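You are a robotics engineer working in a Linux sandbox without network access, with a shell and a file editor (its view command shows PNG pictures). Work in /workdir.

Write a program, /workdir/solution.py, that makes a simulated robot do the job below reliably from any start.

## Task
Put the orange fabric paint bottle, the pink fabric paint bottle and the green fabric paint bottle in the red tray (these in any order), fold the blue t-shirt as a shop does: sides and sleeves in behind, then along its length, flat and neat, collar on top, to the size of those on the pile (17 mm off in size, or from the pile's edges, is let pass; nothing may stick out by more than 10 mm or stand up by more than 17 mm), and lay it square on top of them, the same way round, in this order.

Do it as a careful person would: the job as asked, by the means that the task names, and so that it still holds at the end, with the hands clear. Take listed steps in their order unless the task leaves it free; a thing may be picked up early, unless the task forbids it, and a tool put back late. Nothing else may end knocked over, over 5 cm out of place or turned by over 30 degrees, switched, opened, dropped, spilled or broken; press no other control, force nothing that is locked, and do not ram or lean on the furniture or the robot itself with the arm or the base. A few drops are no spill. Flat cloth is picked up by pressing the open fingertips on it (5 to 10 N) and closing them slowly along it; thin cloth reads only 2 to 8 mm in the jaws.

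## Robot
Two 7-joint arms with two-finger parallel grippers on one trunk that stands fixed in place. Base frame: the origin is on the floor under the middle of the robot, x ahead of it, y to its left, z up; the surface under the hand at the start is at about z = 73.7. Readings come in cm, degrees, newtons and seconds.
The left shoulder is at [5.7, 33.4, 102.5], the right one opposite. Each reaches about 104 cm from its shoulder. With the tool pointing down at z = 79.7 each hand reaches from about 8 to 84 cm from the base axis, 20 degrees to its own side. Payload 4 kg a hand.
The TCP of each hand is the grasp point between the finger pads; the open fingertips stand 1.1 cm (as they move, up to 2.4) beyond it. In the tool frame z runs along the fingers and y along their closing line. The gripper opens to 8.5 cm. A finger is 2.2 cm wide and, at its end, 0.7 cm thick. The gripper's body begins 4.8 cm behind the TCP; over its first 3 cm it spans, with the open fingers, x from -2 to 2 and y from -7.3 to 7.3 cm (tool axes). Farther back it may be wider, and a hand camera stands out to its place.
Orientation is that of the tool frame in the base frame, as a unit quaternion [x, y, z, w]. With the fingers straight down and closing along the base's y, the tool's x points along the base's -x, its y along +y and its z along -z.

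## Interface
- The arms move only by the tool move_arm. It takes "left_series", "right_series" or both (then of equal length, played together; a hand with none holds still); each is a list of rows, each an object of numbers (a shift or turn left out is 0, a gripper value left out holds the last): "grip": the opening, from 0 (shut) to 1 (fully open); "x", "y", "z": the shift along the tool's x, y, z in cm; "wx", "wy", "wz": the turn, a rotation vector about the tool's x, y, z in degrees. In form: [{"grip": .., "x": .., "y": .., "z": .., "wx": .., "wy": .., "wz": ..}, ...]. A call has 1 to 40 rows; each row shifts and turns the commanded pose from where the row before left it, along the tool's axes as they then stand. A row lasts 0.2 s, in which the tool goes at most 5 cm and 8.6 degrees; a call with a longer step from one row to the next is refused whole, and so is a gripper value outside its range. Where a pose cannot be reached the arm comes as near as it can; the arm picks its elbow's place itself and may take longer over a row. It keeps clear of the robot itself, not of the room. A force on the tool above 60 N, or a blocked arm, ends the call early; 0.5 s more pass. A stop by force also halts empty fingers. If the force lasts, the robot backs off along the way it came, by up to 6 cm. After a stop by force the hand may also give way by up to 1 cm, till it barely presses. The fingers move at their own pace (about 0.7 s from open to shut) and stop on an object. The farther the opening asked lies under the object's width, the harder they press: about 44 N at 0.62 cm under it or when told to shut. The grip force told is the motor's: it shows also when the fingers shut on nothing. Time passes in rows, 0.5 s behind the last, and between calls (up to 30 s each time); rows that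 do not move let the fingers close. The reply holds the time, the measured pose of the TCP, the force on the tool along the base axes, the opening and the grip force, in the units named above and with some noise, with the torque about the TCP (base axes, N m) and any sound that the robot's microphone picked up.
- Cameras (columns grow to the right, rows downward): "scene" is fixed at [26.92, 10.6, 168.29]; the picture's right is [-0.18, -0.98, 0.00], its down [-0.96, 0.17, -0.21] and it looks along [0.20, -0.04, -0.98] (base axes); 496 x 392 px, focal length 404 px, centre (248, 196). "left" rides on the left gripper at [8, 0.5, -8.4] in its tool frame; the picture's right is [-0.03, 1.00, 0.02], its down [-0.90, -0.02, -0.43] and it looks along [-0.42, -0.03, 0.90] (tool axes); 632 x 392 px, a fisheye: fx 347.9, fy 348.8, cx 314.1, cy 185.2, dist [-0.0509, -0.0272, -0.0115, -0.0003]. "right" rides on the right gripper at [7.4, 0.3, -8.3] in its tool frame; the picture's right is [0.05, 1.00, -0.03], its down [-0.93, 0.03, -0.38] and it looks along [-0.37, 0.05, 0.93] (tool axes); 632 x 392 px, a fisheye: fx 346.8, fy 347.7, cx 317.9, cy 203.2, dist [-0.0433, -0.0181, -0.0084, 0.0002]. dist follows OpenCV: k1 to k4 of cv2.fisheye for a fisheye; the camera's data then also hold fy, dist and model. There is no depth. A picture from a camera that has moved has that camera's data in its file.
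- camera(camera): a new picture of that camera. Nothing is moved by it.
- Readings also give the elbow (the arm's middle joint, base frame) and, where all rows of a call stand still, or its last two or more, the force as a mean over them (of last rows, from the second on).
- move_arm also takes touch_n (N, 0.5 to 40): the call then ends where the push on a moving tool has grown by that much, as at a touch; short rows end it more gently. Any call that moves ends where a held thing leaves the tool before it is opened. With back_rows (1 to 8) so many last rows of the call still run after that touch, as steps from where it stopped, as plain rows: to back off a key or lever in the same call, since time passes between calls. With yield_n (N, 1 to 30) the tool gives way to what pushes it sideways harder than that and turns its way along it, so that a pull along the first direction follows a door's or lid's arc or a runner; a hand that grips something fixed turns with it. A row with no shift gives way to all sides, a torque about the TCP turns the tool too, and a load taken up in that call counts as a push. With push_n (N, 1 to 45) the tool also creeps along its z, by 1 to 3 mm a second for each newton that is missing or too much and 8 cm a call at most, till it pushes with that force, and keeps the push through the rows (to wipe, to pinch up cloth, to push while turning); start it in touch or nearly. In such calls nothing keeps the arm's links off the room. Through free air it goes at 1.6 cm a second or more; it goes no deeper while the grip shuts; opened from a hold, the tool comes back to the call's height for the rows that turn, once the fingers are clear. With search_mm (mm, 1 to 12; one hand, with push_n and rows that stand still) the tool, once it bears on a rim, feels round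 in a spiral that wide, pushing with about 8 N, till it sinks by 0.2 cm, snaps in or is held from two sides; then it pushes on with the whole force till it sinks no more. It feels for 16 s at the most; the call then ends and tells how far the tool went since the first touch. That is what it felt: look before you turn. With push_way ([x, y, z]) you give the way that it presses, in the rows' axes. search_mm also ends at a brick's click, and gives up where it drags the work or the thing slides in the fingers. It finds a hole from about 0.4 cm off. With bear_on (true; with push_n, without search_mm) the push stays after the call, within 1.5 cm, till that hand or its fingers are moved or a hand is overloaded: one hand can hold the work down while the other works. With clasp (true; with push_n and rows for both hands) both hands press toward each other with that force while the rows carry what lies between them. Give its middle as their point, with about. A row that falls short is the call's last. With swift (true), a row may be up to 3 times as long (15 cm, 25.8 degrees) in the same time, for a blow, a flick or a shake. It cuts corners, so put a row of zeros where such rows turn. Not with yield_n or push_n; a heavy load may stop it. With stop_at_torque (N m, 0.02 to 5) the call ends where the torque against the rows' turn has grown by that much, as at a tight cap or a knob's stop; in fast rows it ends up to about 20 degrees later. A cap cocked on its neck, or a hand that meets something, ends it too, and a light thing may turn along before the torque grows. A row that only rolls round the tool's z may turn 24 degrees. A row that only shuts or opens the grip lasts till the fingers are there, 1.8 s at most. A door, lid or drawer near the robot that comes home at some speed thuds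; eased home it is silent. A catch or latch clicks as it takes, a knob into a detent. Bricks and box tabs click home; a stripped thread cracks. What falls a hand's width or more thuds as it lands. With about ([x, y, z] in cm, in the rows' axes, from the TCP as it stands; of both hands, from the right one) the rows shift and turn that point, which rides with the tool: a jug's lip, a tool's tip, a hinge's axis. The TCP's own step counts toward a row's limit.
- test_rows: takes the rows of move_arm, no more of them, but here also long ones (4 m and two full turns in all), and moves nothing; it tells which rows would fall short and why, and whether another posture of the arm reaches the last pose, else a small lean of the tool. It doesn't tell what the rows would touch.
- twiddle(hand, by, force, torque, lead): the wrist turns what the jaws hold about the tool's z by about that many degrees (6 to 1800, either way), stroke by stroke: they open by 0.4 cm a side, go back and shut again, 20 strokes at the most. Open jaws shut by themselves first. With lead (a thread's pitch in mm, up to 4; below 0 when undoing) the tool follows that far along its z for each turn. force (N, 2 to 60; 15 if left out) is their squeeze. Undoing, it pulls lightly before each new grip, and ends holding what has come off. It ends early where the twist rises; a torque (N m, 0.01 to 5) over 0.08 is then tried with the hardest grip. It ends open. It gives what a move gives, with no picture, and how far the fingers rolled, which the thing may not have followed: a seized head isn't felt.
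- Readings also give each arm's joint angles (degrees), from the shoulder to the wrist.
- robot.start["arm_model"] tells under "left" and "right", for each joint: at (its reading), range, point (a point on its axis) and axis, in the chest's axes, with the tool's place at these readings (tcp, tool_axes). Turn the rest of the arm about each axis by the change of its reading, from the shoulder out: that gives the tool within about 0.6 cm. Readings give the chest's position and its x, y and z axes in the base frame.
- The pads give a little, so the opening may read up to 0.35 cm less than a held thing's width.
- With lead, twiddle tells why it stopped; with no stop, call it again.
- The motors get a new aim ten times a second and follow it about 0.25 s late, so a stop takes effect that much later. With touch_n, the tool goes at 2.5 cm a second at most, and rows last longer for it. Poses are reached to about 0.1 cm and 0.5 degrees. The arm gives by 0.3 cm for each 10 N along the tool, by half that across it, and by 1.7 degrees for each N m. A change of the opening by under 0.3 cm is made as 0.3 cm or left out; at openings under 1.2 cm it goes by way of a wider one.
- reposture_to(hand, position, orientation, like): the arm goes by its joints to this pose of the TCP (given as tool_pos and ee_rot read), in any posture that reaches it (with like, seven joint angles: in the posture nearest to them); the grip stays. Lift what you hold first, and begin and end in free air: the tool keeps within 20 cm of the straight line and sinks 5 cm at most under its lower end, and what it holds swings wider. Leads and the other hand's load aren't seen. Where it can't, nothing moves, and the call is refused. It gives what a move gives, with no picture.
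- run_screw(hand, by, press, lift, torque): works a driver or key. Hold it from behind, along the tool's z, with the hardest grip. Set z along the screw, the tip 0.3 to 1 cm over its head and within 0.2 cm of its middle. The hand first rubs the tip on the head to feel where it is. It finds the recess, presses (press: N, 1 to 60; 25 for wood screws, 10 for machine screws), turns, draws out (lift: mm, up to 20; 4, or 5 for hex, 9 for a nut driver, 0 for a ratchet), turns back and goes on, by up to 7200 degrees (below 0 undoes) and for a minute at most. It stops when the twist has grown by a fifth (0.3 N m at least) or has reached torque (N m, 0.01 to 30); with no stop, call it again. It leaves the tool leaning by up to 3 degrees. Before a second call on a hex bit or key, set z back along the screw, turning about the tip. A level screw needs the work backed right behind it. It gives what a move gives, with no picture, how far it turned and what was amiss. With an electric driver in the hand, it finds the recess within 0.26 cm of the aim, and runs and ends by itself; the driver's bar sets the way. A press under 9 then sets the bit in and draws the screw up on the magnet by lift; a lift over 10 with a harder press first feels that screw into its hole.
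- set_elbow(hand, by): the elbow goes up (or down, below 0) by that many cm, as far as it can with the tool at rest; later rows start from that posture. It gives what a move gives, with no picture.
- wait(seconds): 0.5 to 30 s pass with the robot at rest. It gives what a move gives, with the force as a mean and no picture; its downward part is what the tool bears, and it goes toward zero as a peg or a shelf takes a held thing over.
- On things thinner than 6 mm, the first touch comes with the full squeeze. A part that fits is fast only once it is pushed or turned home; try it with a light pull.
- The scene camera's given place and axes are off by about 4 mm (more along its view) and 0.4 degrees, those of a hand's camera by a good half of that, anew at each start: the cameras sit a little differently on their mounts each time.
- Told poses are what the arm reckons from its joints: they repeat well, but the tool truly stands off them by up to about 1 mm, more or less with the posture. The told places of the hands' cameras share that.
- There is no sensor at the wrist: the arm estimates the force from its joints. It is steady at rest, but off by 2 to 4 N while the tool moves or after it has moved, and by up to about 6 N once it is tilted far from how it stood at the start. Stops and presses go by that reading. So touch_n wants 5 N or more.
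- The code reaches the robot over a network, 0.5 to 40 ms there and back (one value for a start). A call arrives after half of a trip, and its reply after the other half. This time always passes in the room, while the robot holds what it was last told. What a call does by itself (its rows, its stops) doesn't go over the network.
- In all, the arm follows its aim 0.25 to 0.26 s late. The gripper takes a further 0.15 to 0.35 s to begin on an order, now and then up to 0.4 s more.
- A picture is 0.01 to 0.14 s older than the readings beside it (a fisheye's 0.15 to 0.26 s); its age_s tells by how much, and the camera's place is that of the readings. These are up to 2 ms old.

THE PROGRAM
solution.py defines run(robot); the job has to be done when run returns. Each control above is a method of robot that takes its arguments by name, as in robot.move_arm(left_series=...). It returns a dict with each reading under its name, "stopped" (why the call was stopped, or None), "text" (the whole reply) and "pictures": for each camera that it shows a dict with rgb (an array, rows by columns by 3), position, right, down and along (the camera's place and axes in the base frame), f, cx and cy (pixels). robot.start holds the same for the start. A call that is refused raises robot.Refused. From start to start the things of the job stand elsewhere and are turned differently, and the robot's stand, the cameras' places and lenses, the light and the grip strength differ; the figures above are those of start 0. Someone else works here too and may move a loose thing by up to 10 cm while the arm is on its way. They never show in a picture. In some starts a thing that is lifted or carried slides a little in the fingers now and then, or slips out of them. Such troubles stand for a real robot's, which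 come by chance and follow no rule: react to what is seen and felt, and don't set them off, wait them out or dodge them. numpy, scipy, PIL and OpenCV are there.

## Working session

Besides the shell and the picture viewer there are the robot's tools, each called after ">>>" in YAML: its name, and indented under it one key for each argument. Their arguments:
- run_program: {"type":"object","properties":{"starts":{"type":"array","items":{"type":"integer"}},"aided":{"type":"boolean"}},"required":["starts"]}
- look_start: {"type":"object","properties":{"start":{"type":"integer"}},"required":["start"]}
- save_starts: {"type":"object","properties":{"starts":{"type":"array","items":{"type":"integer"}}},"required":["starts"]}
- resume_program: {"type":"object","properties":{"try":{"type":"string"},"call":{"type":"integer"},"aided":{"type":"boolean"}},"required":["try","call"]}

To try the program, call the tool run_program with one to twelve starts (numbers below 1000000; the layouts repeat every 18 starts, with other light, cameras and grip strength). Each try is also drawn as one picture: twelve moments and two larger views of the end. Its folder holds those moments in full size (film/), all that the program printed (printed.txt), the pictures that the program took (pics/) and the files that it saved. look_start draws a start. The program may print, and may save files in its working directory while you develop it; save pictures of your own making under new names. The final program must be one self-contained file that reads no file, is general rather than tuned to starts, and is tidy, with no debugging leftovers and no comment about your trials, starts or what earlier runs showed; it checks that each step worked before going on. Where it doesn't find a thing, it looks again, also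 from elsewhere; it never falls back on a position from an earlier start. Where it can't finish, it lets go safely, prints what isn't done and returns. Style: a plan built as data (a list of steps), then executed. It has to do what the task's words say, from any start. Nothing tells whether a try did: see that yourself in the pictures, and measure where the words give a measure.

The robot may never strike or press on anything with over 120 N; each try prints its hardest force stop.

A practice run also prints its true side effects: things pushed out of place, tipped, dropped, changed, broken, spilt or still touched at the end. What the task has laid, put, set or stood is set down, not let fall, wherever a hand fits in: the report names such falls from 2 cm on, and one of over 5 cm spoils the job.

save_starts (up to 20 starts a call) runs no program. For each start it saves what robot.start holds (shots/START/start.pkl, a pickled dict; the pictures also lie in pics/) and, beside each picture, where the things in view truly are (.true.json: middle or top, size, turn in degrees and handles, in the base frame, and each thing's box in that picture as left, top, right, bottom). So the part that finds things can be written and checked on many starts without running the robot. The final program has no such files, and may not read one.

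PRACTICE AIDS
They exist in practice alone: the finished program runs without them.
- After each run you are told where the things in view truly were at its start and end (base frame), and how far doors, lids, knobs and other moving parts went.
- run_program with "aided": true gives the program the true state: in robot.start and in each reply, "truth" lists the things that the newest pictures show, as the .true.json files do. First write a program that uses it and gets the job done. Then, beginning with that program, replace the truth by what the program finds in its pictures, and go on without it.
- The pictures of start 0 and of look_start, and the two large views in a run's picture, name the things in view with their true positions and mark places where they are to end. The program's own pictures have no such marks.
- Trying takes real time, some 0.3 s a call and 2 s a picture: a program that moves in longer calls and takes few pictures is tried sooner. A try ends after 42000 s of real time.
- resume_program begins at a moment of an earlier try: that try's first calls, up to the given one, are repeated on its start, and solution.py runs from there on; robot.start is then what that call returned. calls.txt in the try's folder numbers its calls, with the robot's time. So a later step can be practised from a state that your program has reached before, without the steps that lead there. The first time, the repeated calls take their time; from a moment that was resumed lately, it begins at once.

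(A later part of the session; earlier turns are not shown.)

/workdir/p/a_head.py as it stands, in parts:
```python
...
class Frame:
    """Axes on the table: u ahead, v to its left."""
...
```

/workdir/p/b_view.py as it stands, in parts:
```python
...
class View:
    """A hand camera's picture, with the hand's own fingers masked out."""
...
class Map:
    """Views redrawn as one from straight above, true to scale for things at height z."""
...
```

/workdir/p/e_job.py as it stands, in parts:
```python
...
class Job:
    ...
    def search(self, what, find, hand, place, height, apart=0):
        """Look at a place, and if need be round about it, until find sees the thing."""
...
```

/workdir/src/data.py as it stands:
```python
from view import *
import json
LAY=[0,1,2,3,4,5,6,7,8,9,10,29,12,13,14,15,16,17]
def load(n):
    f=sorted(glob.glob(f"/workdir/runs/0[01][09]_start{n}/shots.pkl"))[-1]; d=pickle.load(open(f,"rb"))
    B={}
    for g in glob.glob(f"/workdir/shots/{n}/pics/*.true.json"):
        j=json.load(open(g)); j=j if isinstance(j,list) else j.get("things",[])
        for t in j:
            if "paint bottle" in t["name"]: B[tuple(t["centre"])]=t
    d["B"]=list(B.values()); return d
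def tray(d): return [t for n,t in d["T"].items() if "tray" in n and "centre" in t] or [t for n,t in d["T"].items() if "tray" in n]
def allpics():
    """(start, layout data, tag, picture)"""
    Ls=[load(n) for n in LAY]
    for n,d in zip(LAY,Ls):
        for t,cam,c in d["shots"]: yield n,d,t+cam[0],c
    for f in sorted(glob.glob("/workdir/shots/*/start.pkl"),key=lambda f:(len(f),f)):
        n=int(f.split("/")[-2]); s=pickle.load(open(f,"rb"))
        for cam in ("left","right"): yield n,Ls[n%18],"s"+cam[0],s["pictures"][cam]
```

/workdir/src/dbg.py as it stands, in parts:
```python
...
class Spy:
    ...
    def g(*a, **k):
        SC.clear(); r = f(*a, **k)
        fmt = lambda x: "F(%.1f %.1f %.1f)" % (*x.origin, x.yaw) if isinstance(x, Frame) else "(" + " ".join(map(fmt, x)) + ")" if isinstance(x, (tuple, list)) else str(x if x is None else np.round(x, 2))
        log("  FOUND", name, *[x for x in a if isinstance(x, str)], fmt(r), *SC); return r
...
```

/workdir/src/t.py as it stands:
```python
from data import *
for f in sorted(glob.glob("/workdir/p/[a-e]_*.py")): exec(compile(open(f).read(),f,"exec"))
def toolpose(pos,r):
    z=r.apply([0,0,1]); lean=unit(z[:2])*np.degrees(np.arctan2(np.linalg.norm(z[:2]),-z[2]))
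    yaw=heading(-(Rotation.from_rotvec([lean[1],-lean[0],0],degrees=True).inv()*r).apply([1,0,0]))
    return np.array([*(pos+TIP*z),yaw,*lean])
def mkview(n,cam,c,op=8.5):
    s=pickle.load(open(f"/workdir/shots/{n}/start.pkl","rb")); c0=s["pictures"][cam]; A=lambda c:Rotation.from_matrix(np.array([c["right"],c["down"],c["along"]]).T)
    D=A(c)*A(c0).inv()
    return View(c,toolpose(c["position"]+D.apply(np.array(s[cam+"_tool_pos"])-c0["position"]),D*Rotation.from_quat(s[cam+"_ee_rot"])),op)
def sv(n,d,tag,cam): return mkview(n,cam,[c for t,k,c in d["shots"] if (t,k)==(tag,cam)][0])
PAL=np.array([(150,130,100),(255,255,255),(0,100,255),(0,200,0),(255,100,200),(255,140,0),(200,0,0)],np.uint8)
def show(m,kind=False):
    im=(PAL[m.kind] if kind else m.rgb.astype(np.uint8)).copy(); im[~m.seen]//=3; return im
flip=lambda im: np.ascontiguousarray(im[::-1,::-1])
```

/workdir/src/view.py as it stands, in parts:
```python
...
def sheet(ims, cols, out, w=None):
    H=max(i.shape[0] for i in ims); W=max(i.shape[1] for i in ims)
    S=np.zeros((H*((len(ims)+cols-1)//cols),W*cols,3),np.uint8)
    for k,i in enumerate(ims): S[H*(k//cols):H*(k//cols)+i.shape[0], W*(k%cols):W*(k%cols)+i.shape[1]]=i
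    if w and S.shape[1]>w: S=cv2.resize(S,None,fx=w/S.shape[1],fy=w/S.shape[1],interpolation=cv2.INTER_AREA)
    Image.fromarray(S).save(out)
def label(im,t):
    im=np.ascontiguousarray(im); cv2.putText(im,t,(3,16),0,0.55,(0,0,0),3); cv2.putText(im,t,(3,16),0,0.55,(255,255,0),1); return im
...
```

```bash
cd /workdir; sed 's/ t [0-9.]* [a-z_/]*\// /' runs/017_start1014/log.txt | tr -s ' ' | cut -c1-170 | sed -n 7,44p; grep -h -E "TABLE|flap|pile F" runs/017*/log.txt; grep -h '!!' runs/017*/log.txt | grep -v touch | cut -c1-200
cat > src/s.py <<'E'
"""s.py RUN starts|all COLS spec...   spec = regex of step path[@index][:mode]; modes raw, s (shirt frame), p (pile frame), k (packet); scans are merged"""
from t import *
import re
def shots(run,n):
    S=pickle.load(open(f"/workdir/runs/{run}_start{n}/shots.pkl","rb")); G=[]
    for k,s in enumerate(S):
        s["k"]=k
        if G and len(G[-1])==1 and s["who"]==G[-1][0]["who"] and "scan" in s["who"] and abs(s["pose"][0]-G[-1][0]["pose"][0])<.5 and s["pose"][1]>G[-1][0]["pose"][1]+3: G[-1].append(s)
        else: G.append([s])
    return G
def views(g): return [View({**s["pic"],"rgb":cv2.imdecode(s["pic"]["rgb"],1)},s["pose"],s["op"]) for s in g]
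def starts(run): return sorted((int(f.split("start")[-1]) for f in glob.glob(f"/workdir/runs/{run}_start*")),key=lambda n:n)
def draw(g,mode):
    s=g[-1]; V=views(g)
    if mode=="raw": return cv2.imdecode(s["pic"]["rgb"],1)
    if mode=="raw0": return cv2.imdecode(g[0]["pic"]["rgb"],1)
    f,us,vs,h,c={"s":("shirt",(-4,48),(-28,28),.3,.16),"t":("shirt",(-4,48),(-15,15),.8,.125),"k":("shirt",(8,48),(-14,14),1.2,.1),"p":("pile",(-4,26),(-14,14),5.5,.1)}[mode]
    m=Map(V,Frame(*s[f]),us,vs,s["z"]+h,c); im=show(m); P=lambda u,v:(int((v-vs[0])/c),int((u-us[0])/c))
    if mode=="p": L,W=s["size"]; cv2.rectangle(im,P(0,-W/2),P(L,W/2),(255,255,0),1)
    else:
        for u in range(0,50,10):
            for v in (-18,-9,0,9,18): cv2.circle(im,P(u,v),1,(255,255,0),-1)
    return flip(im)
if __name__=="__main__":
    run=sys.argv[1]; ims=[]
    for n in (starts(run) if sys.argv[2]=="all" else sys.argv[2].split(",")):
        G=shots(run,n)
        for sp in sys.argv[4:]:
            sp,mode=(sp.split(":")+["raw"])[:2]; pat,idx=(sp.split("@")+[None])[:2]
            gs=[g for g in G if re.search(pat,g[0]["who"])]
            if idx is not None:
                try: gs=[gs[int(idx)]]
                except IndexError: ims.append(np.zeros((9,9,3),np.uint8)); continue
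            ims+=[label(draw(g,mode),"%s #%d"%(n,g[-1]["k"])) for g in gs]
    cols=int(sys.argv[3]); rows=[ims[i:i+cols] for i in range(0,len(ims),cols)]; R=[]
    for r in rows:
        H=max(i.shape[0] for i in r); R.append(np.hstack([np.pad(i,((0,H-i.shape[0]),(0,2),(0,0))) for i in r]))
    W=max(r.shape[1] for r in R); sheet([np.vstack([np.pad(r,((0,2),(0,W-r.shape[1]),(0,0))) for r in R])],1,"/workdir/v/a.png",1750)
E
cd src; python3 s.py 017 all 4 smooth:s hover@0 see_bottles@-1
```

```text
SHOT 1 feel_table/see_shirt/search/scan right 
 FOUND find_shirt (F(41.1 -16.9 4.2) 0.99)
 t 20.4 feel_table r 9 [ 69. -14.8 77.5 -90.2 -0.1 0.1] F [-0.2, -0.7, 0.8] open 0.0 24.6 [ 6 64 -27 52 26 70 61]
 t 23.6 feel_table r 18 [ 69.1 -14.8 73.4 -90.2 -0.1 0.1] F [-0.1, -0.9, 1.5] open 0.0 24.4 [ 6 67 -26 53 26 66 61] touch_n
 !! feel_table stopped in row 13 (right hand): the force on the tool changed by as much as was asked; the commanded pose now lies on the row's line, as far along as the t
 t 24.4 feel_table r 1 [ 69. -14.8 74.1 -90.2 -0.1 0.1] F [-0.9, -0.5, -0.2] open 0.0 23.5 [ 6 66 -26 53 26 66 61]
 t 27.0 feel_table r 29 [ 69. -14.8 73.3 -90.2 -0.1 0.1] F [-1.5, -0.4, 1.2] open 0.0 24.2 [ 6 66 -26 53 26 66 61] touch_n
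 !! feel_table stopped in row 10 (right hand): the force on the tool changed by as much as was asked; the commanded pose now lies on the row's line, as far along as the t
 t 28.4 feel_table r 4 [ 69. -14.8 88.3 -90.2 -0.1 0.1] F [-1.0, -0.9, 0.7] open 0.0 23.7 [ 7 58 -27 43 23 83 64]
 park r 0 [ 42. -45. 100.3 -89.8 0.3 0. ] F [-0.4, -1.1, 0.8] open 0.0 24.7 [-33 12 -18 97 4 71 105]
SHOT 2 stow/see_bottles left 
 scan l 0 [ 51. 2.3 107.1 -89.9 0.6 14.6] F [0.2, 1.2, 0.3] open 8.52 0.0 [ 56 46 49 38 -20 111 -113]
 scan l 2 [ 51. 2.3 107.1 -89.9 0.6 14.5] F [0.2, 1.4, 0.3] open 8.52 0.1 [ 56 46 49 38 -20 111 -113]
SHOT 3 stow/see_bottles/search/scan left 
 scan l 5 [ 51. 20.3 107.3 -90. -0.1 15. ] F [-0.4, -0.7, 1.3] open 8.52 0.1 [ 54 32 54 67 -10 94 -95]
SHOT 4 stow/see_bottles/search/scan left 
 FOUND find_tray (F(58.0 14.9 4.8) [14.25 13.25])
 FOUND find_bottles orange ([40.81 11.44]) 0.26
 FOUND find_bottles pink ([39.07 18.89]) 0.18
 FOUND find_bottles green ([49.01 3.79]) 0.19
 hover l 6 [ 40.8 11.4 86.1 -112.2 -0.1 0.3] F [0.4, 0.3, 0.1] open 8.52 0.1 [ 61 29 41 108 -23 52 -76]
SHOT 5 stow/hover left 
 FOUND find_bottles orange ([40.86 11.68]) 0.31
 take_bottle l 2 [ 40.9 11.7 84.4 -112.3 0.2 0.1] F [-0.1, 0.2, 1.3] open 5.84 0.1 [ 59 30 40 110 -25 49 -74]
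 take_bottle l 2 [ 40.8 11.7 76.8 -112.3 0.2 0.1] F [0.9, -1.9, 1.4] open 5.84 0.0 [ 54 38 32 114 -33 37 -68] touch_n
 take_bottle l 1 [ 40.8 11.7 76.9 -112.3 0.2 0.1] F [1.0, -1.4, 1.3] open 4.32 0.0 [ 54 38 32 114 -33 37 -68]
 take_bottle l 1 [ 40.8 11.7 76.9 -112.3 0.2 0.1] F [1.0, -1.4, 1.3] open 4.04 0.0 [ 54 38 32 114 -33 37 -68]
 take_bottle l 1 [ 40.8 11.7 76.9 -112.3 0.2 0.1] F [1.0, -1.4, 1.3] open 3.64 0.0 [ 54 38 32 114 -33 37 -68]
 take_bottle l 1 [ 40.8 11.7 76.9 -112.3 0.2 0.1] F [1.3, -1.5, 1.3] open 3.31 0.1 [ 54 38 32 114 -33 37 -68]
 take_bottle l 1 [ 40.8 11.7 76.9 -112.3 0.2 0.1] F [0.7, -1.1, 3.4] open 3.16 2.7 [ 54 38 32 114 -33 37 -68]
 take_bottle l 1 [ 40.8 11.7 76.9 -112.3 0.2 0.1] F [0.7, -1.0, 4.1] open 3.12 17.7 [ 54 38 32 114 -33 37 -68]
 carry_bottle l 12 [ 61.5 18.6 80.5 -128.8 0.3 -0. ] F [-1.0, 1.2, -0.4] open 3.12 17.8 [ 30 50 30 77 -26 60 -47]
 carry_bottle l 14 [ 61.5 18.5 77.3 -128.7 0.2 -0.1] F [-0.8, -0.4, 1.3] open 3.12 17.4 [ 30 52 29 78 -27 57 -46] touch_n
 !! stow/carry_bottle stopped in row 13 (left hand): the force on the tool changed by as much as was asked; the commanded pose now lies on the row's line, as far along as
 leave_bottle l 1 [ 61.5 18.5 77.3 -128.7 0.2 -0.1] F [-0.7, -0.5, 1.0] open 5.2 0.0 [ 30 52 29 78 -27 57 -46]
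 leave_bottle l 4 [ 61.6 18.5 88.2 -128.8 0.3 -0. ] F [-0.9, -0.5, -0.7] open 5.24 0.0 [ 30 44 32 71 -23 70 -50]
SHOT 6 stow/see_bottles left 
 scan l 0 [ 53.1 4.9 107.1 -90.2 0. 14.8] F [-0.7, -0.5, -0.5] open 5.2 0.0 [ 53 48 56 37 -25 112 -107]
  FOUND find_flap ([ 42.87 -33.86] [-0.62 -0.78] 10.93)
  FOUND find_flap None
TABLE 73.16745964170487
  FOUND find_flap ([61.59  9.13] [0.35 0.94] 9.83)
  FOUND find_flap None
TABLE 74.74999999999999
   !! feel_table stopped in row 13 (right hand): the force on the tool changed by as much as was asked; the commanded pose now lies on the row's line, as far along as the tool got ["stopped in row 13 
   !! feel_table stopped in row 10 (right hand): the force on the tool changed by as much as was asked; the commanded pose now lies on the row's line, as far along as the tool got ["stopped in row 10 
   !! stow/carry_bottle stopped in row 13 (left hand): the force on the tool changed by as much as was asked; the commanded pose now lies on the row's line, as far along as the tool got ["stopped in r
   !! stow/carry_bottle stopped in row 13 (left hand): the force on the tool changed by as much as was asked; the commanded pose now lies on the row's line, as far along as the tool got ["stopped in r
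   !! stow/carry_bottle stopped in row 13 (left hand): the force on the tool changed by as much as was asked; the commanded pose now lies on the row's line, as far along as the tool got ["stopped in r
   !! feel_table stopped in row 9 (right hand): the force on the tool changed by as much as was asked; the commanded pose now lies on the row's line, as far along as the tool got ["stopped in row 9 (r
   !! feel_table stopped in row 9 (right hand): the force on the tool changed by as much as was asked; the commanded pose now lies on the row's line, as far along as the tool got ["stopped in row 9 (r
   !! stow/carry_bottle stopped in row 13 (left hand): the force on the tool changed by as much as was asked; the commanded pose now lies on the row's line, as far along as the tool got ["stopped in r
   !! stow/carry_bottle stopped in row 13 (left hand): the force on the tool changed by as much as was asked; the commanded pose now lies on the row's line, as far along as the tool got ["stopped in r
   !! stow/carry_bottle stopped in row 12 (left hand): the force on the tool changed by as much as was asked; the commanded pose now lies on the row's line, as far along as the tool got ["stopped in r
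```

View /workdir/v/a.png

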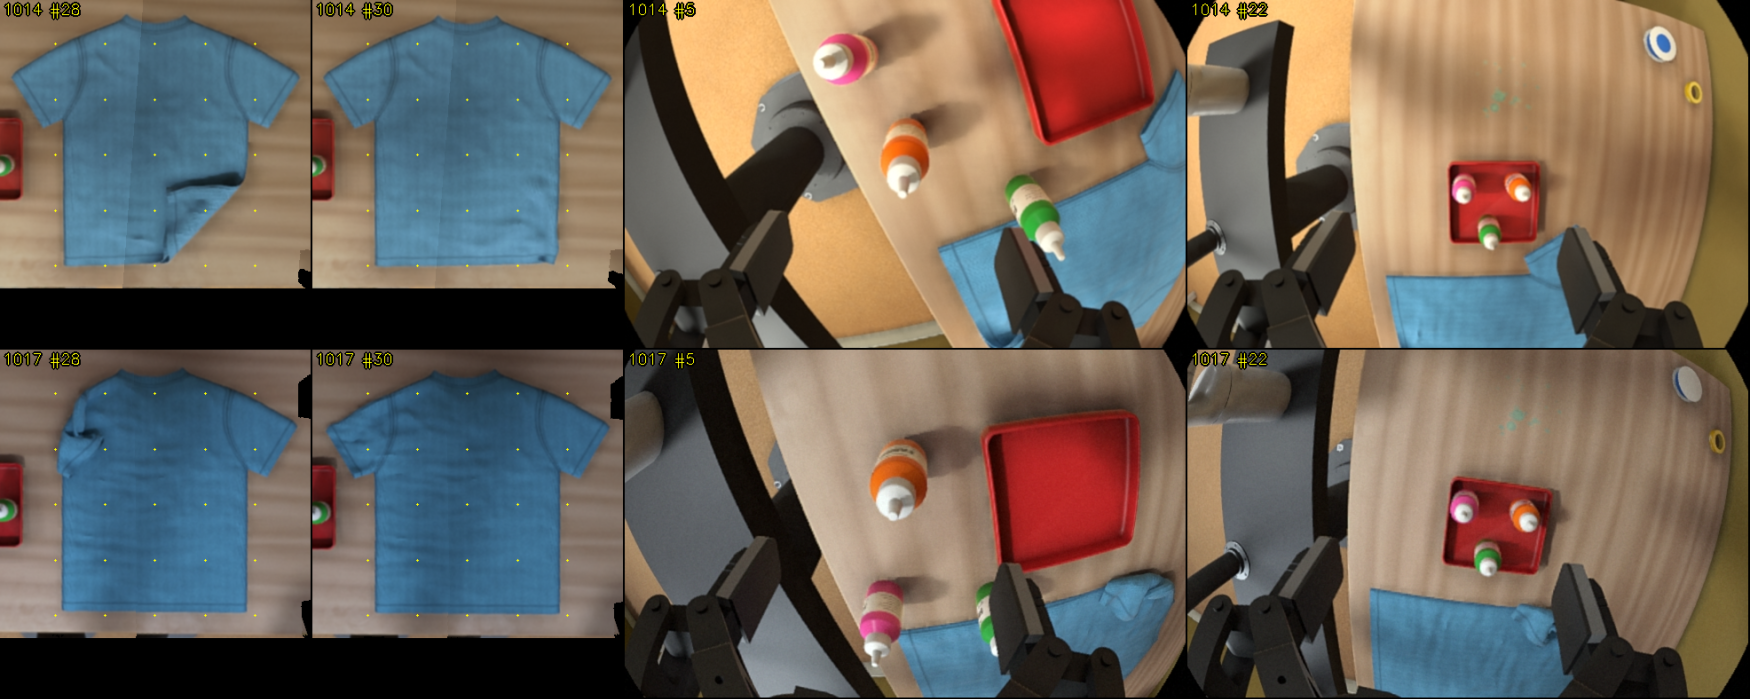

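```bash
cd /workdir; wc -l p/*.py src/*.py; cat p/a_head.py p/b_view.py
```

```text
   137 p/a_head.py
    98 p/b_view.py
   171 p/c_find.py
   115 p/d_arms.py
   454 p/e_job.py
    20 src/data.py
    58 src/dbg.py
    31 src/e1.py
    57 src/e2.py
    58 src/e3.py
    80 src/e4.py
    80 src/e5.py
    97 src/e6.py
   126 src/e7.py
     8 src/ed.py
    42 src/fake.py
     3 src/fake2.py
    37 src/kin.py
   134 src/lab.py
   155 src/lab2.py
     8 src/mk.py
    90 src/motion.py
    23 src/probe1.py
    38 src/s.py
    18 src/s1.py
    15 src/t.py
    14 src/tab.py
    12 src/table.py
    11 src/v2.py
    11 src/v3.py
    13 src/v4.py
     8 src/v5.py
    13 src/v6.py
     8 src/v7.py
    39 src/view.py
     1 src/x1.py
  2283 total
"""Put three paint bottles in the tray, fold the t-shirt and lay it on the pile.

Lengths are in cm, angles in degrees. A hand's pose is an array of six numbers: the place of
the shut fingertips, the yaw, and how far the fingers lean toward the base's x and y.
"""
import re

import cv2
import numpy as np
from scipy import ndimage
from scipy.optimize import least_squares
from scipy.spatial.transform import Rotation

HANDS = ("left", "right")
SHOULDER = {"left": np.array([6, 33.5, 102.5]), "right": np.array([6, -33.5, 102.5])}
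POSTURE = {"left": [-25, 20, -35, 100, 15, 65, 70], "right": [-10, 30, -35, 80, 18, 78, 60]}
DOWN = Rotation.from_quat([0, 1, 0, 0])
TIP = 2.4  # from the TCP to the shut fingertips
WRIST = 33.4  # from the wrist to the shut fingertips
WIDE = 8.5  # the full opening
PAINTS = ("orange", "pink", "green")
BOTTLE_SHOULDER, BOTTLE_CAP = 5.3, 7.3  # heights of a paint bottle's parts
PILE_HEIGHT = 4.0

# Typical hues, as (red - green, blue - yellow) shares of the brightness.
HUES = {"table": (0.085, -0.155), "white": (0.015, -0.025), "blue": (-0.1, 0.15),
        "green": (-0.28, -0.13), "pink": (0.29, -0.03), "orange": (0.32, -0.38),
        "red": (0.53, -0.25)}

# The cut of a t-shirt, as (up from the hem, out from the middle); its scale is measured.
CUT = {"hem": (0, 16.7), "armpit": (26.2, 16.7), "cuff foot": (24.8, 20.5),
       "cuff top": (34.0, 26.2), "shoulder": (39.6, 17.1), "collar foot": (43.9, 6.4),
       "collar": (44.6, 5.5), "neck": (43.5, 2.0)}
FLOWERS = [(-6.2, 5.45), (-6.2, -5.45)]  # where the print has them, from its sun
SC=[]#dbg


class Trouble(Exception):
    """A step cannot be finished."""


# ---------------------------------------------------------------- geometry

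def unit(vector):
    return np.asarray(vector, float) / (np.linalg.norm(vector) + 1e-9)


def heading(way):
    return np.degrees(np.arctan2(way[1], way[0]))


def toward(angle):
    return np.array([np.cos(np.radians(angle)), np.sin(np.radians(angle))])


def across(way):
    return np.array([-way[1], way[0]])


class Frame:
    """Axes on the table: u ahead, v to its left."""

    def __init__(self, origin=(0, 0), yaw=0.0):
        self.origin, self.yaw = np.array(origin, float), yaw
        self.u, self.v = toward(yaw), toward(yaw + 90)

    def way(self, u, v):
        return np.multiply.outer(u, self.u) + np.multiply.outer(v, self.v)

    def point(self, u, v):
        return self.origin + self.way(u, v)

    def local(self, points):
        return (np.asarray(points)[..., :2] - self.origin) @ np.array([self.u, self.v]).T

    def mirror(self, point):
        """The point's mirror image in the u axis."""
        u, v = self.local(point)
        return self.point(u, -v)


def pose_of(place, z, yaw, lean=(0, 0)):
    return np.array([place[0], place[1], z, yaw, lean[0], lean[1]], float)


def turn_of(pose):
    lean = Rotation.from_rotvec([pose[5], -pose[4], 0], degrees=True)
    return lean * Rotation.from_euler("z", pose[3], degrees=True) * DOWN


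def tcp_of(pose):
    return pose[:3] - turn_of(pose).apply([0, 0, TIP])


def moved(pose, shift=(0, 0), up=0.0):
    return pose + np.array([shift[0], shift[1], up, 0, 0, 0])


def drawn_back(opening):
    """How much shorter the fingers are at this opening than when shut."""
    return 5.67 - np.sqrt(5.7 ** 2 - (opening / 2 - 0.6) ** 2)


def corner_drop(pose, opening):
    """How far the lowest corner of leaning fingertips lies under their middle."""
    axes = turn_of(pose).as_matrix()
    return 1.1 * abs(axes[2, 0]) + (opening / 2 + 0.7) * abs(axes[2, 1])


def stretch(hand, pose):
    """The distance from the shoulder to the wrist."""
    return np.linalg.norm(pose[:3] - turn_of(pose).apply([0, 0, WRIST]) - SHOULDER[hand])


def reachable(hand, pose, way=None, spare=1.5):
    """The pose, leaned (along way, if given) as little as the arm needs to get there."""
    pose = np.array(pose, float)
    out = unit((pose[:3] - SHOULDER[hand])[:2])
    way = out if way is None else way * np.sign(way @ out)
    sign = 1 if stretch(hand, pose) > 50 else -1
    for _ in range(120):
        if 26 + spare < stretch(hand, pose) < 72 - spare:
            break
        pose[4:] += 0.5 * sign * way
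    return pose


def easy_yaw(hand, place):
    """The yaw that puts the last joint in the middle of its range."""
    return (-150 if hand == "right" else -130) + heading(place[:2] - SHOULDER[hand][:2])


def closing_yaw(way, near):
    """The yaw, nearest to near, at which the fingers close along way."""
    return near + (heading(way) - near) % 180 - 90


# ---------------------------------------------------------------- pictures

class View:
    """A hand camera's picture, with the hand's own fingers masked out."""

    def __init__(self, picture, pose, opening, offset=(0, 0, 0)):
        self.lens = picture
        self.rgb = cv2.GaussianBlur(np.asarray(picture["rgb"], np.float32), (0, 0), 0.7)
        self.place = np.array(picture["position"]) + turn_of(pose).apply(offset)
        self.axes = np.array([picture["right"], picture["down"], picture["along"]])
        self.washed_out = np.mean(self.rgb.max(axis=2) > 250) > 0.4
        self.clear = (self.rgb.sum(axis=2) > 30).astype(np.uint8)
        half = opening / 2
        for wide, inner, outer, back, front in ((1.3, half - 0.3, half + 1.1, -5, 0.1),
                                                (1.9, half - 0.8, half + 3.2, -9, -4.2)):
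            for side in (1, -1):
                box = np.array([(x, side * y, z - drawn_back(opening)) for x in (-wide, wide)
                                for y in (inner, outer) for z in np.linspace(back, front, 4)])
                pixels = np.stack(self.project(pose[:3] + turn_of(pose).apply(box)), axis=1)
                cv2.fillConvexPoly(self.clear, cv2.convexHull(pixels.astype(np.int32)), 0)

    def project(self, points):
        """The columns and rows at which points of the room appear."""
        x, y, z = np.moveaxis((points - self.place) @ self.axes.T, -1, 0)
        radius = np.hypot(x, y) + 1e-9
        angle = np.arctan2(radius, z)
        bent = np.polyval([*self.lens["dist"][::-1], 1], np.minimum(angle, 1.1) ** 2)
        scale = angle * bent / radius
        return ((self.lens["cx"] + self.lens["f"] * x * scale).astype(np.float32),
                (self.lens["cy"] + self.lens["fy"] * y * scale).astype(np.float32))


class Map:
    """Views redrawn as one from straight above, true to scale for things at height z."""

    def __init__(self, views, frame, us, vs, z, cell=0.1):
        self.frame, self.cell = frame, cell
        self.u, self.v = np.meshgrid(np.arange(*us, cell), np.arange(*vs, cell), indexing="ij")
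        self.places = frame.point(self.u, self.v)
        self.rgb = np.zeros((*self.u.shape, 3), np.float32)
        nearest = np.full(self.u.shape, np.inf)
        for view in views:
            pixels = view.project(np.dstack([self.places, np.full(self.u.shape, z)]))
            distance = np.linalg.norm(self.places - view.place[:2], axis=2)
            better = (cv2.remap(view.clear, *pixels, cv2.INTER_NEAREST) > 0) & (distance < nearest)
            self.rgb[better] = cv2.remap(view.rgb, *pixels, cv2.INTER_LINEAR)[better]
            nearest[better] = distance[better]
        self.seen = nearest < np.inf
        red, green, blue = np.moveaxis(self.rgb, 2, 0) / (self.rgb.sum(axis=2) + 8)
        self.hue = np.dstack([red - green, blue - (red + green) / 2])
        self.kind = self.nearest(HUES)
        plain = self.coloured("table", 0) | self.coloured("white", 0)
        self.table = np.median(self.hue[plain], axis=0) if plain.any() else HUES["table"]
        self.kind = self.nearest({**HUES, "table": self.table})

    def nearest(self, hues):
        return np.argmin([((self.hue - np.float32(hue)) ** 2).sum(axis=2)
                          for hue in hues.values()], axis=0)

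    def disc(self, width):
        size = int(width / self.cell) // 2 * 2 + 1
        return cv2.getStructuringElement(cv2.MORPH_ELLIPSE, (size, size))

    def cleaned(self, mask, width):
        """The mask without what is thinner than width."""
        return cv2.morphologyEx(mask.astype(np.uint8), cv2.MORPH_OPEN, self.disc(width)) > 0

    def grown(self, mask, by):
        return cv2.dilate(mask.astype(np.uint8), self.disc(2 * by)) > 0

    def share(self, mask, width):
        """How much of the disc round each cell the mask fills."""
        disc = self.disc(width)
        return cv2.filter2D(mask.astype(np.float32), -1, disc / disc.sum())

    def coloured(self, colour, width=0.5):
        return self.cleaned((self.kind == list(HUES).index(colour)) & self.seen, width)

    def patches(self, mask, least):
        """The mask's connected parts of at least that area, the largest first."""
        labels, _ = ndimage.label(mask)
        areas = np.bincount(labels.ravel())[1:] * self.cell ** 2
        return [labels == k + 1 for k in np.argsort(-areas) if areas[k] >= least]

    def largest(self, colour, least):
        """The largest patch of a colour with its holes filled, or None."""
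        found = self.patches(self.coloured(colour), least)
        return ndimage.binary_fill_holes(found[0]) if found else None

    def rim(self, mask):
        """The mask's border, where that is not just the border of what can be seen."""
        return mask & ~ndimage.binary_erosion(mask, border_value=1) & ~self.grown(~self.seen, 0.6)

    def whole(self, mask):
        """Whether nearly all of the mask's border is in view."""
        return self.rim(mask).sum() > 0.93 * (mask & ~ndimage.binary_erosion(mask)).sum()
```

```bash
cd /workdir; cat p/c_find.py p/d_arms.py
```

```text
# ---------------------------------------------------------------- finding things

def outside_cut(points):
    """How far points, in a shirt's own axes, lie outside its outline (inside: below 0)."""
    outline = np.float32(list(CUT.values()) + [(u, -v) for u, v in reversed(CUT.values())])
    return -np.array([cv2.pointPolygonTest(outline, (float(u), float(v)), True)
                      for u, v in points])


def find_shirt(views, table, scale=None):
    """The shirt's frame (at the middle of its hem) and its scale, or None."""
    top = Map(views, Frame(), (14, 100), (-75, 40), table + 0.2, 0.2)
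    cloth = top.largest("blue", 700)
    if cloth is None:
        return None
    rim = top.places[top.rim(cloth)][::3]
    middle = top.places[cloth].mean(axis=0)

    def placed(guess):
        yaw = 2 * (guess[2] - 100)
        return Frame(middle + guess[:2] - 100 - 22 * toward(yaw), yaw), scale or guess[3] / 100

    def misfit(guess, soft):
        frame, size = placed(guess)
        off = outside_cut(frame.local(rim) / size) + 0.2
        return np.append(soft * np.tanh(off / soft) + 0.3 * np.maximum(off, 0),
                         0.6 * soft * (guess[3] - 100))

    rough = min((least_squares(misfit, [100, 100 + shift, 100 + turn, 100], args=(1.5,),
                               diff_step=1e-4, max_nfev=15)
                 for shift, turn in ((0, 0), (0, 15), (0, -15), (4, 0), (-4, 0))),
                key=lambda fit: fit.cost)
    fine = least_squares(misfit, rough.x, args=(0.5,), diff_step=1e-4, max_nfev=25)
    return placed(fine.x) if np.mean(abs(fine.fun) < 0.4) > 0.3 else None


def find_flap(views, table, shirt, scale):
    """The worst turned-over part: (where its tip belongs, the way out, its depth), or None."""
    top = Map(views, shirt, (-4, 52), (-30, 30), table + 0.4, 0.25)
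    cloth = top.largest("blue", 500)
    if cloth is None:
        return None
    off = outside_cut(np.stack([top.u, top.v], axis=2).reshape(-1, 2) / scale).reshape(top.u.shape)
    bare = (off < 0) & ~cloth
    worst = None
    for gap in top.patches(top.cleaned(bare & top.seen, 2.2), 6):
        gap = top.grown(gap, 1.5) & bare
        crease = top.places[top.rim(cloth) & top.grown(gap, 0.6)]
        if len(crease) < 12:
            continue
        middle = crease.mean(axis=0)
        out = np.linalg.svd(crease - middle, full_matrices=False)[2][1]
        out *= np.sign((top.places[gap].mean(axis=0) - middle) @ out)
        depth = (top.places[gap] - middle) @ out
        tip = top.places[gap][depth > 0.7 * depth.max()].mean(axis=0)
        tip += (depth.max() - (tip - middle) @ out) * out
        if worst is None or depth.max() > worst[2]:
            worst = tip, out, depth.max()
    return worst


def cloth_points(views, frame, z):
    """All of the blue cloth, as points in the frame's axes."""
    top = Map(views, frame, (-22, 56), (-32, 32), z, 0.125)
    cloth = top.largest("blue", 60)
    if cloth is None:
        raise Trouble("the shirt is not where it was left")
    return top.u[cloth], top.v[cloth]


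def find_cuff(views, table, shirt, side):
    """The top corner of a sleeve and the way in which the sleeve points, in the room."""
    u, v = cloth_points(views, shirt, table + 0.3)
    v = v * side
    corner = np.argmax(v + 0.1 * u)
    outs = v[corner] - np.arange(1, 5.1, 0.5)
    slope = np.polyfit(outs, [u[abs(v - out) < 0.2].max() for out in outs], 1)[0]
    return (shirt.point(u[corner], side * v[corner]),
            unit(shirt.way(np.clip(slope, -2.2, -0.3), side)))


def find_strip(views, frame, z):
    """The folded shirt: its frame (at the middle of its near end), its length and width."""
    for _ in range(2):
        u, v = cloth_points(views, frame, z)
        cuts = np.linspace(u.min() + 3, u.max() - 4, 20)
        edges = np.array([np.percentile(v[abs(u - cut) < 0.3], [0, 100]) for cut in cuts])
        slope, shift = np.polyfit(cuts, edges.mean(axis=1), 1)
        spine = u[abs(v - shift - slope * u) < 1.2]
        frame = Frame(frame.point(spine.min(), shift + slope * spine.min()),
                      frame.yaw + np.degrees(np.arctan(slope)))
    return frame, np.ptp(spine), np.percentile(np.ptp(edges, axis=1), 80)


def find_tray(views, table):
    """The tray's frame (u is the side nearest to the base's x) and its two sizes, or None."""
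    top = Map(views, Frame(), (16, 90), (-35, 65), table + 1.6, 0.2)
    parts = top.patches(top.coloured("red", 0.8), 4)
    if not parts:
        return None
    around = top.grown(parts[0], 7)
    red = np.any([part for part in parts if (part & around).any() and np.linalg.norm(
        np.median(top.hue[part], axis=0) - np.median(top.hue[parts[0]], axis=0)) < 0.07], axis=0)
    corners = cv2.boxPoints(cv2.minAreaRect(np.float32(top.places[red])))
    sides = sorted(np.diff(corners[:3], axis=0), key=lambda side: -abs(unit(side)[0]))
    size = np.linalg.norm(sides, axis=1)
    if size.min() < 9.5 or size.max() > 20:
        return None
    return Frame(corners.mean(axis=0), heading(sides[0] * np.sign(sides[0][0]))), size


def find_bottles(views, table, colour, near=(52, 12), within=32):
    """Where a white cap stands on shoulders of this colour, the likeliest place first."""
    votes, seen = [], []
    for view in views:
        body, cap = (Map([view], Frame(near), (-within, within), (-within, within), table + z, 0.2)
                     for z in (BOTTLE_SHOULDER, BOTTLE_CAP))
        paint = body.coloured(colour, 0.6)
        lone = np.maximum(body.share(paint, 3.6) - body.share(paint, 8), 0)
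        white = np.linalg.norm(cap.hue - HUES["white"], axis=2) < 0.1
        votes.append(ndimage.gaussian_filter(lone * np.minimum(cap.share(white, 2) / 0.3, 1), 1.5))
        seen.append(body.share(body.seen, 3.6))
    score = (np.sum(np.sqrt(np.abs(votes)), axis=0) / np.maximum(np.sum(seen, axis=0), 1)) ** 2
    places = []
    while score.max() > 0.07 and len(places) < 3:
        around = np.linalg.norm(body.places - body.places.reshape(-1, 2)[score.argmax()], axis=2)
        weights = np.maximum(score - 0.7 * score.max(), 0)
        places.append(np.average(body.places[around < 2], axis=0, weights=weights[around < 2]))
        SC.append(round(float(score.max()),2))#dbg
        score[around < 4] = 0
    return places


def find_print(views, z, near=(52, -50), within=40):
    """The frame of the pile's print: at its sun, u pointing from its flowers to the collar."""
    top = Map(views, Frame(near), (-within, within), (-within, within), z, 0.2)
    warmth = ndimage.gaussian_filter(top.hue[..., 0], 1.5)
    spots = top.cleaned((cv2.morphologyEx(warmth, cv2.MORPH_TOPHAT, top.disc(7)) > 0.11)
                        & top.seen, 1.2)
    blobs = [(top.places[spot].mean(axis=0), spot.sum() * top.cell ** 2,
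              np.median(top.hue[spot], axis=0)) for spot in top.patches(spots, 2)]
    suns = [place for place, area, hue in blobs if 10 < area < 40 and hue[1] < -0.45 * hue[0]]
    flowers = [place for place, area, hue in blobs if area < 16 and hue[1] > -0.6 * hue[0]]
    for sun in suns:
        for left in flowers:
            for right in flowers:
                frame = Frame(sun, heading(left - right) - 90)
                if np.abs(frame.local([left, right]) - FLOWERS).max() < 1.4:
                    return frame
    return None


def find_pile(views, z, near):
    """The pile's frame (at the middle of its folded end), its length to the neck and width."""
    sun = find_print(views, z, near, 24)
    if sun is None:
        return None
    edges = []
    for turn, first, band in ((0, 8, (-1.5, 1.5)), (90, 6, (-8, 0)), (180, 8, (-3, 3)),
                              (270, 6, (0, 8))):
        top = Map(views, Frame(sun.origin, sun.yaw + turn), (first, first + 6), band, z - 0.5)
        profile = np.median(top.hue, axis=1)
        change = np.linalg.norm(profile - profile[:6].mean(axis=0), axis=1)
        edge = np.argmax(change > 0.5 * np.median(change[-15:]))
        if edge < 5 or top.seen[edge].mean() < 0.6:
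            return None
        edges.append(top.u[edge, 0])
    neck, left, fold, right = edges
    return Frame(sun.point(-fold, (left - right) / 2), sun.yaw), neck + fold, left + right


# ---------------------------------------------------------------- moving

class Arms:
    """Moves the hands through poses in the room and keeps track of where they are aimed."""

    def __init__(self, robot):
        self.robot, self.told = robot, robot.start
        self.aim = {hand: np.zeros(6) for hand in HANDS}
        self.aim = {hand: self.measured(hand) for hand in HANDS}
        self.holding = False

    def measured(self, hand):
        turn = Rotation.from_quat(self.told[hand + "_ee_rot"])
        along = turn.apply([0, 0, 1])
        lean = unit(along[:2]) * heading([-along[2], np.linalg.norm(along[:2])])
        upright = Rotation.from_rotvec([lean[1], -lean[0], 0], degrees=True).inv() * turn
        yaw, last = heading(-upright.apply([1, 0, 0])), self.aim[hand][3]
        tip = np.array(self.told[hand + "_tool_pos"]) + TIP * along
        return pose_of(tip, tip[2], last + (yaw - last + 180) % 360 - 180, lean)

    def opening(self, hand):
        return self.told[hand + "_opening"]

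    def view(self, hand):
        picture = self.robot.camera(camera=hand)["pictures"][hand]
        return View(picture, self.measured(hand), self.opening(hand))

    def rows(self, hand, steps):
        rows, last = [], self.aim[hand]
        for poses, grip in steps:
            back = turn_of(last).inv()
            change = [*back.apply(tcp_of(poses[hand]) - tcp_of(last)),
                      *(back * turn_of(poses[hand])).as_rotvec(degrees=True)]
            rows.append(dict(zip(("x", "y", "z", "wx", "wy", "wz"), map(float, change))))
            if grip is not None:
                rows[-1]["grip"] = float(np.clip(grip / WIDE, 0, 1))
            last = poses[hand]
        return rows

    def divided(self, steps, pace):
        """The steps, cut into ones short enough for a row and kept within reach."""
        short, last = [], self.aim
        for poses, grip in steps:
            for count in range(1, 200):
                part = [{hand: reachable(hand, last[hand] + (pose - last[hand]) * k / count, spare=0)
                         for hand, pose in poses.items()} for k in range(1, count + 1)]
                if all(np.linalg.norm(tcp_of(b[hand]) - tcp_of(a[hand])) < pace + 0.01
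                       and (turn_of(a[hand]).inv() * turn_of(b[hand])).magnitude() < 0.14
                       for a, b in zip([last] + part, part) for hand in poses):
                    break
            short += [(between, grip) for between in part]
            last = part[-1]
        return short

    def play(self, paths, grip=None, pace=4.5, **options):
        """Take each hand through its list of poses; False if a touch or a slip ended that."""
        count = len(next(iter(paths.values())))
        grips = grip if isinstance(grip, list) else [grip] * count
        steps = [({hand: paths[hand][k] for hand in paths}, grips[k]) for k in range(count)]
        shortfalls = 0
        while steps:
            steps = self.divided(steps, pace)
            series = {hand + "_series": self.rows(hand, steps[:40]) for hand in paths}
            self.told = self.robot.move_arm(**series, **options)
            broken = re.search(r"(stopped in|as far as the arm can:) row (\d+)", self.told["text"])
            for hand in paths:
                self.follow(hand, steps[:40][-1][0][hand], broken or self.told["stopped"],
                            options.get("push_n"))
            slipped = "left the tool" in self.told["text"]
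            if slipped and self.holding or self.told["stopped"] and not slipped:
                return False
            shortfalls += bool(broken)
            if shortfalls > 5:
                raise Trouble("the arm cannot reach far enough")
            steps = steps[max(1, int(broken[2])) if broken else 40:]
        return True

    def follow(self, hand, wanted, cut_short, push):
        """Note where the hand is aimed after a call."""
        now = self.measured(hand)
        if push and not cut_short:
            along = turn_of(wanted).apply([0, 0, 1])
            crept = along * ((now - wanted)[:3] @ along + 0.03 * push)
            self.aim[hand] = moved(wanted, crept, crept[2])
        elif cut_short or (np.linalg.norm((now - wanted)[:3]) > 0.3
                           and np.linalg.norm(self.told[hand + "_force"]) < 7):
            self.aim[hand] = now
        else:
            self.aim[hand] = wanted

    def go(self, hand, *poses, **options):
        return self.play({hand: poses}, **options)

    def rise(self, hands, z, **options):
        """Lift the hands straight up to a height, if any is below it."""
        if min(self.aim[hand][2] for hand in hands) > z - 0.5:
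            return True
        return self.play({hand: [moved(self.aim[hand], up=max(0, z - self.aim[hand][2]))]
                          for hand in hands}, **options)

    def settle(self, hand, pose):
        """Go to a pose in free air, with the arm in its usual posture."""
        pose = reachable(hand, pose)
        like = np.array(POSTURE[hand], float)
        like[6] = pose[3] - easy_yaw(hand, pose)
        try:
            self.told = self.robot.reposture_to(
                hand=hand, position=tcp_of(pose).tolist(),
                orientation=turn_of(pose).as_quat().tolist(), like=like.tolist())
            self.aim[hand] = pose
            self.follow(hand, pose, self.told["stopped"], None)
        except self.robot.Refused:
            self.go(hand, pose)
```

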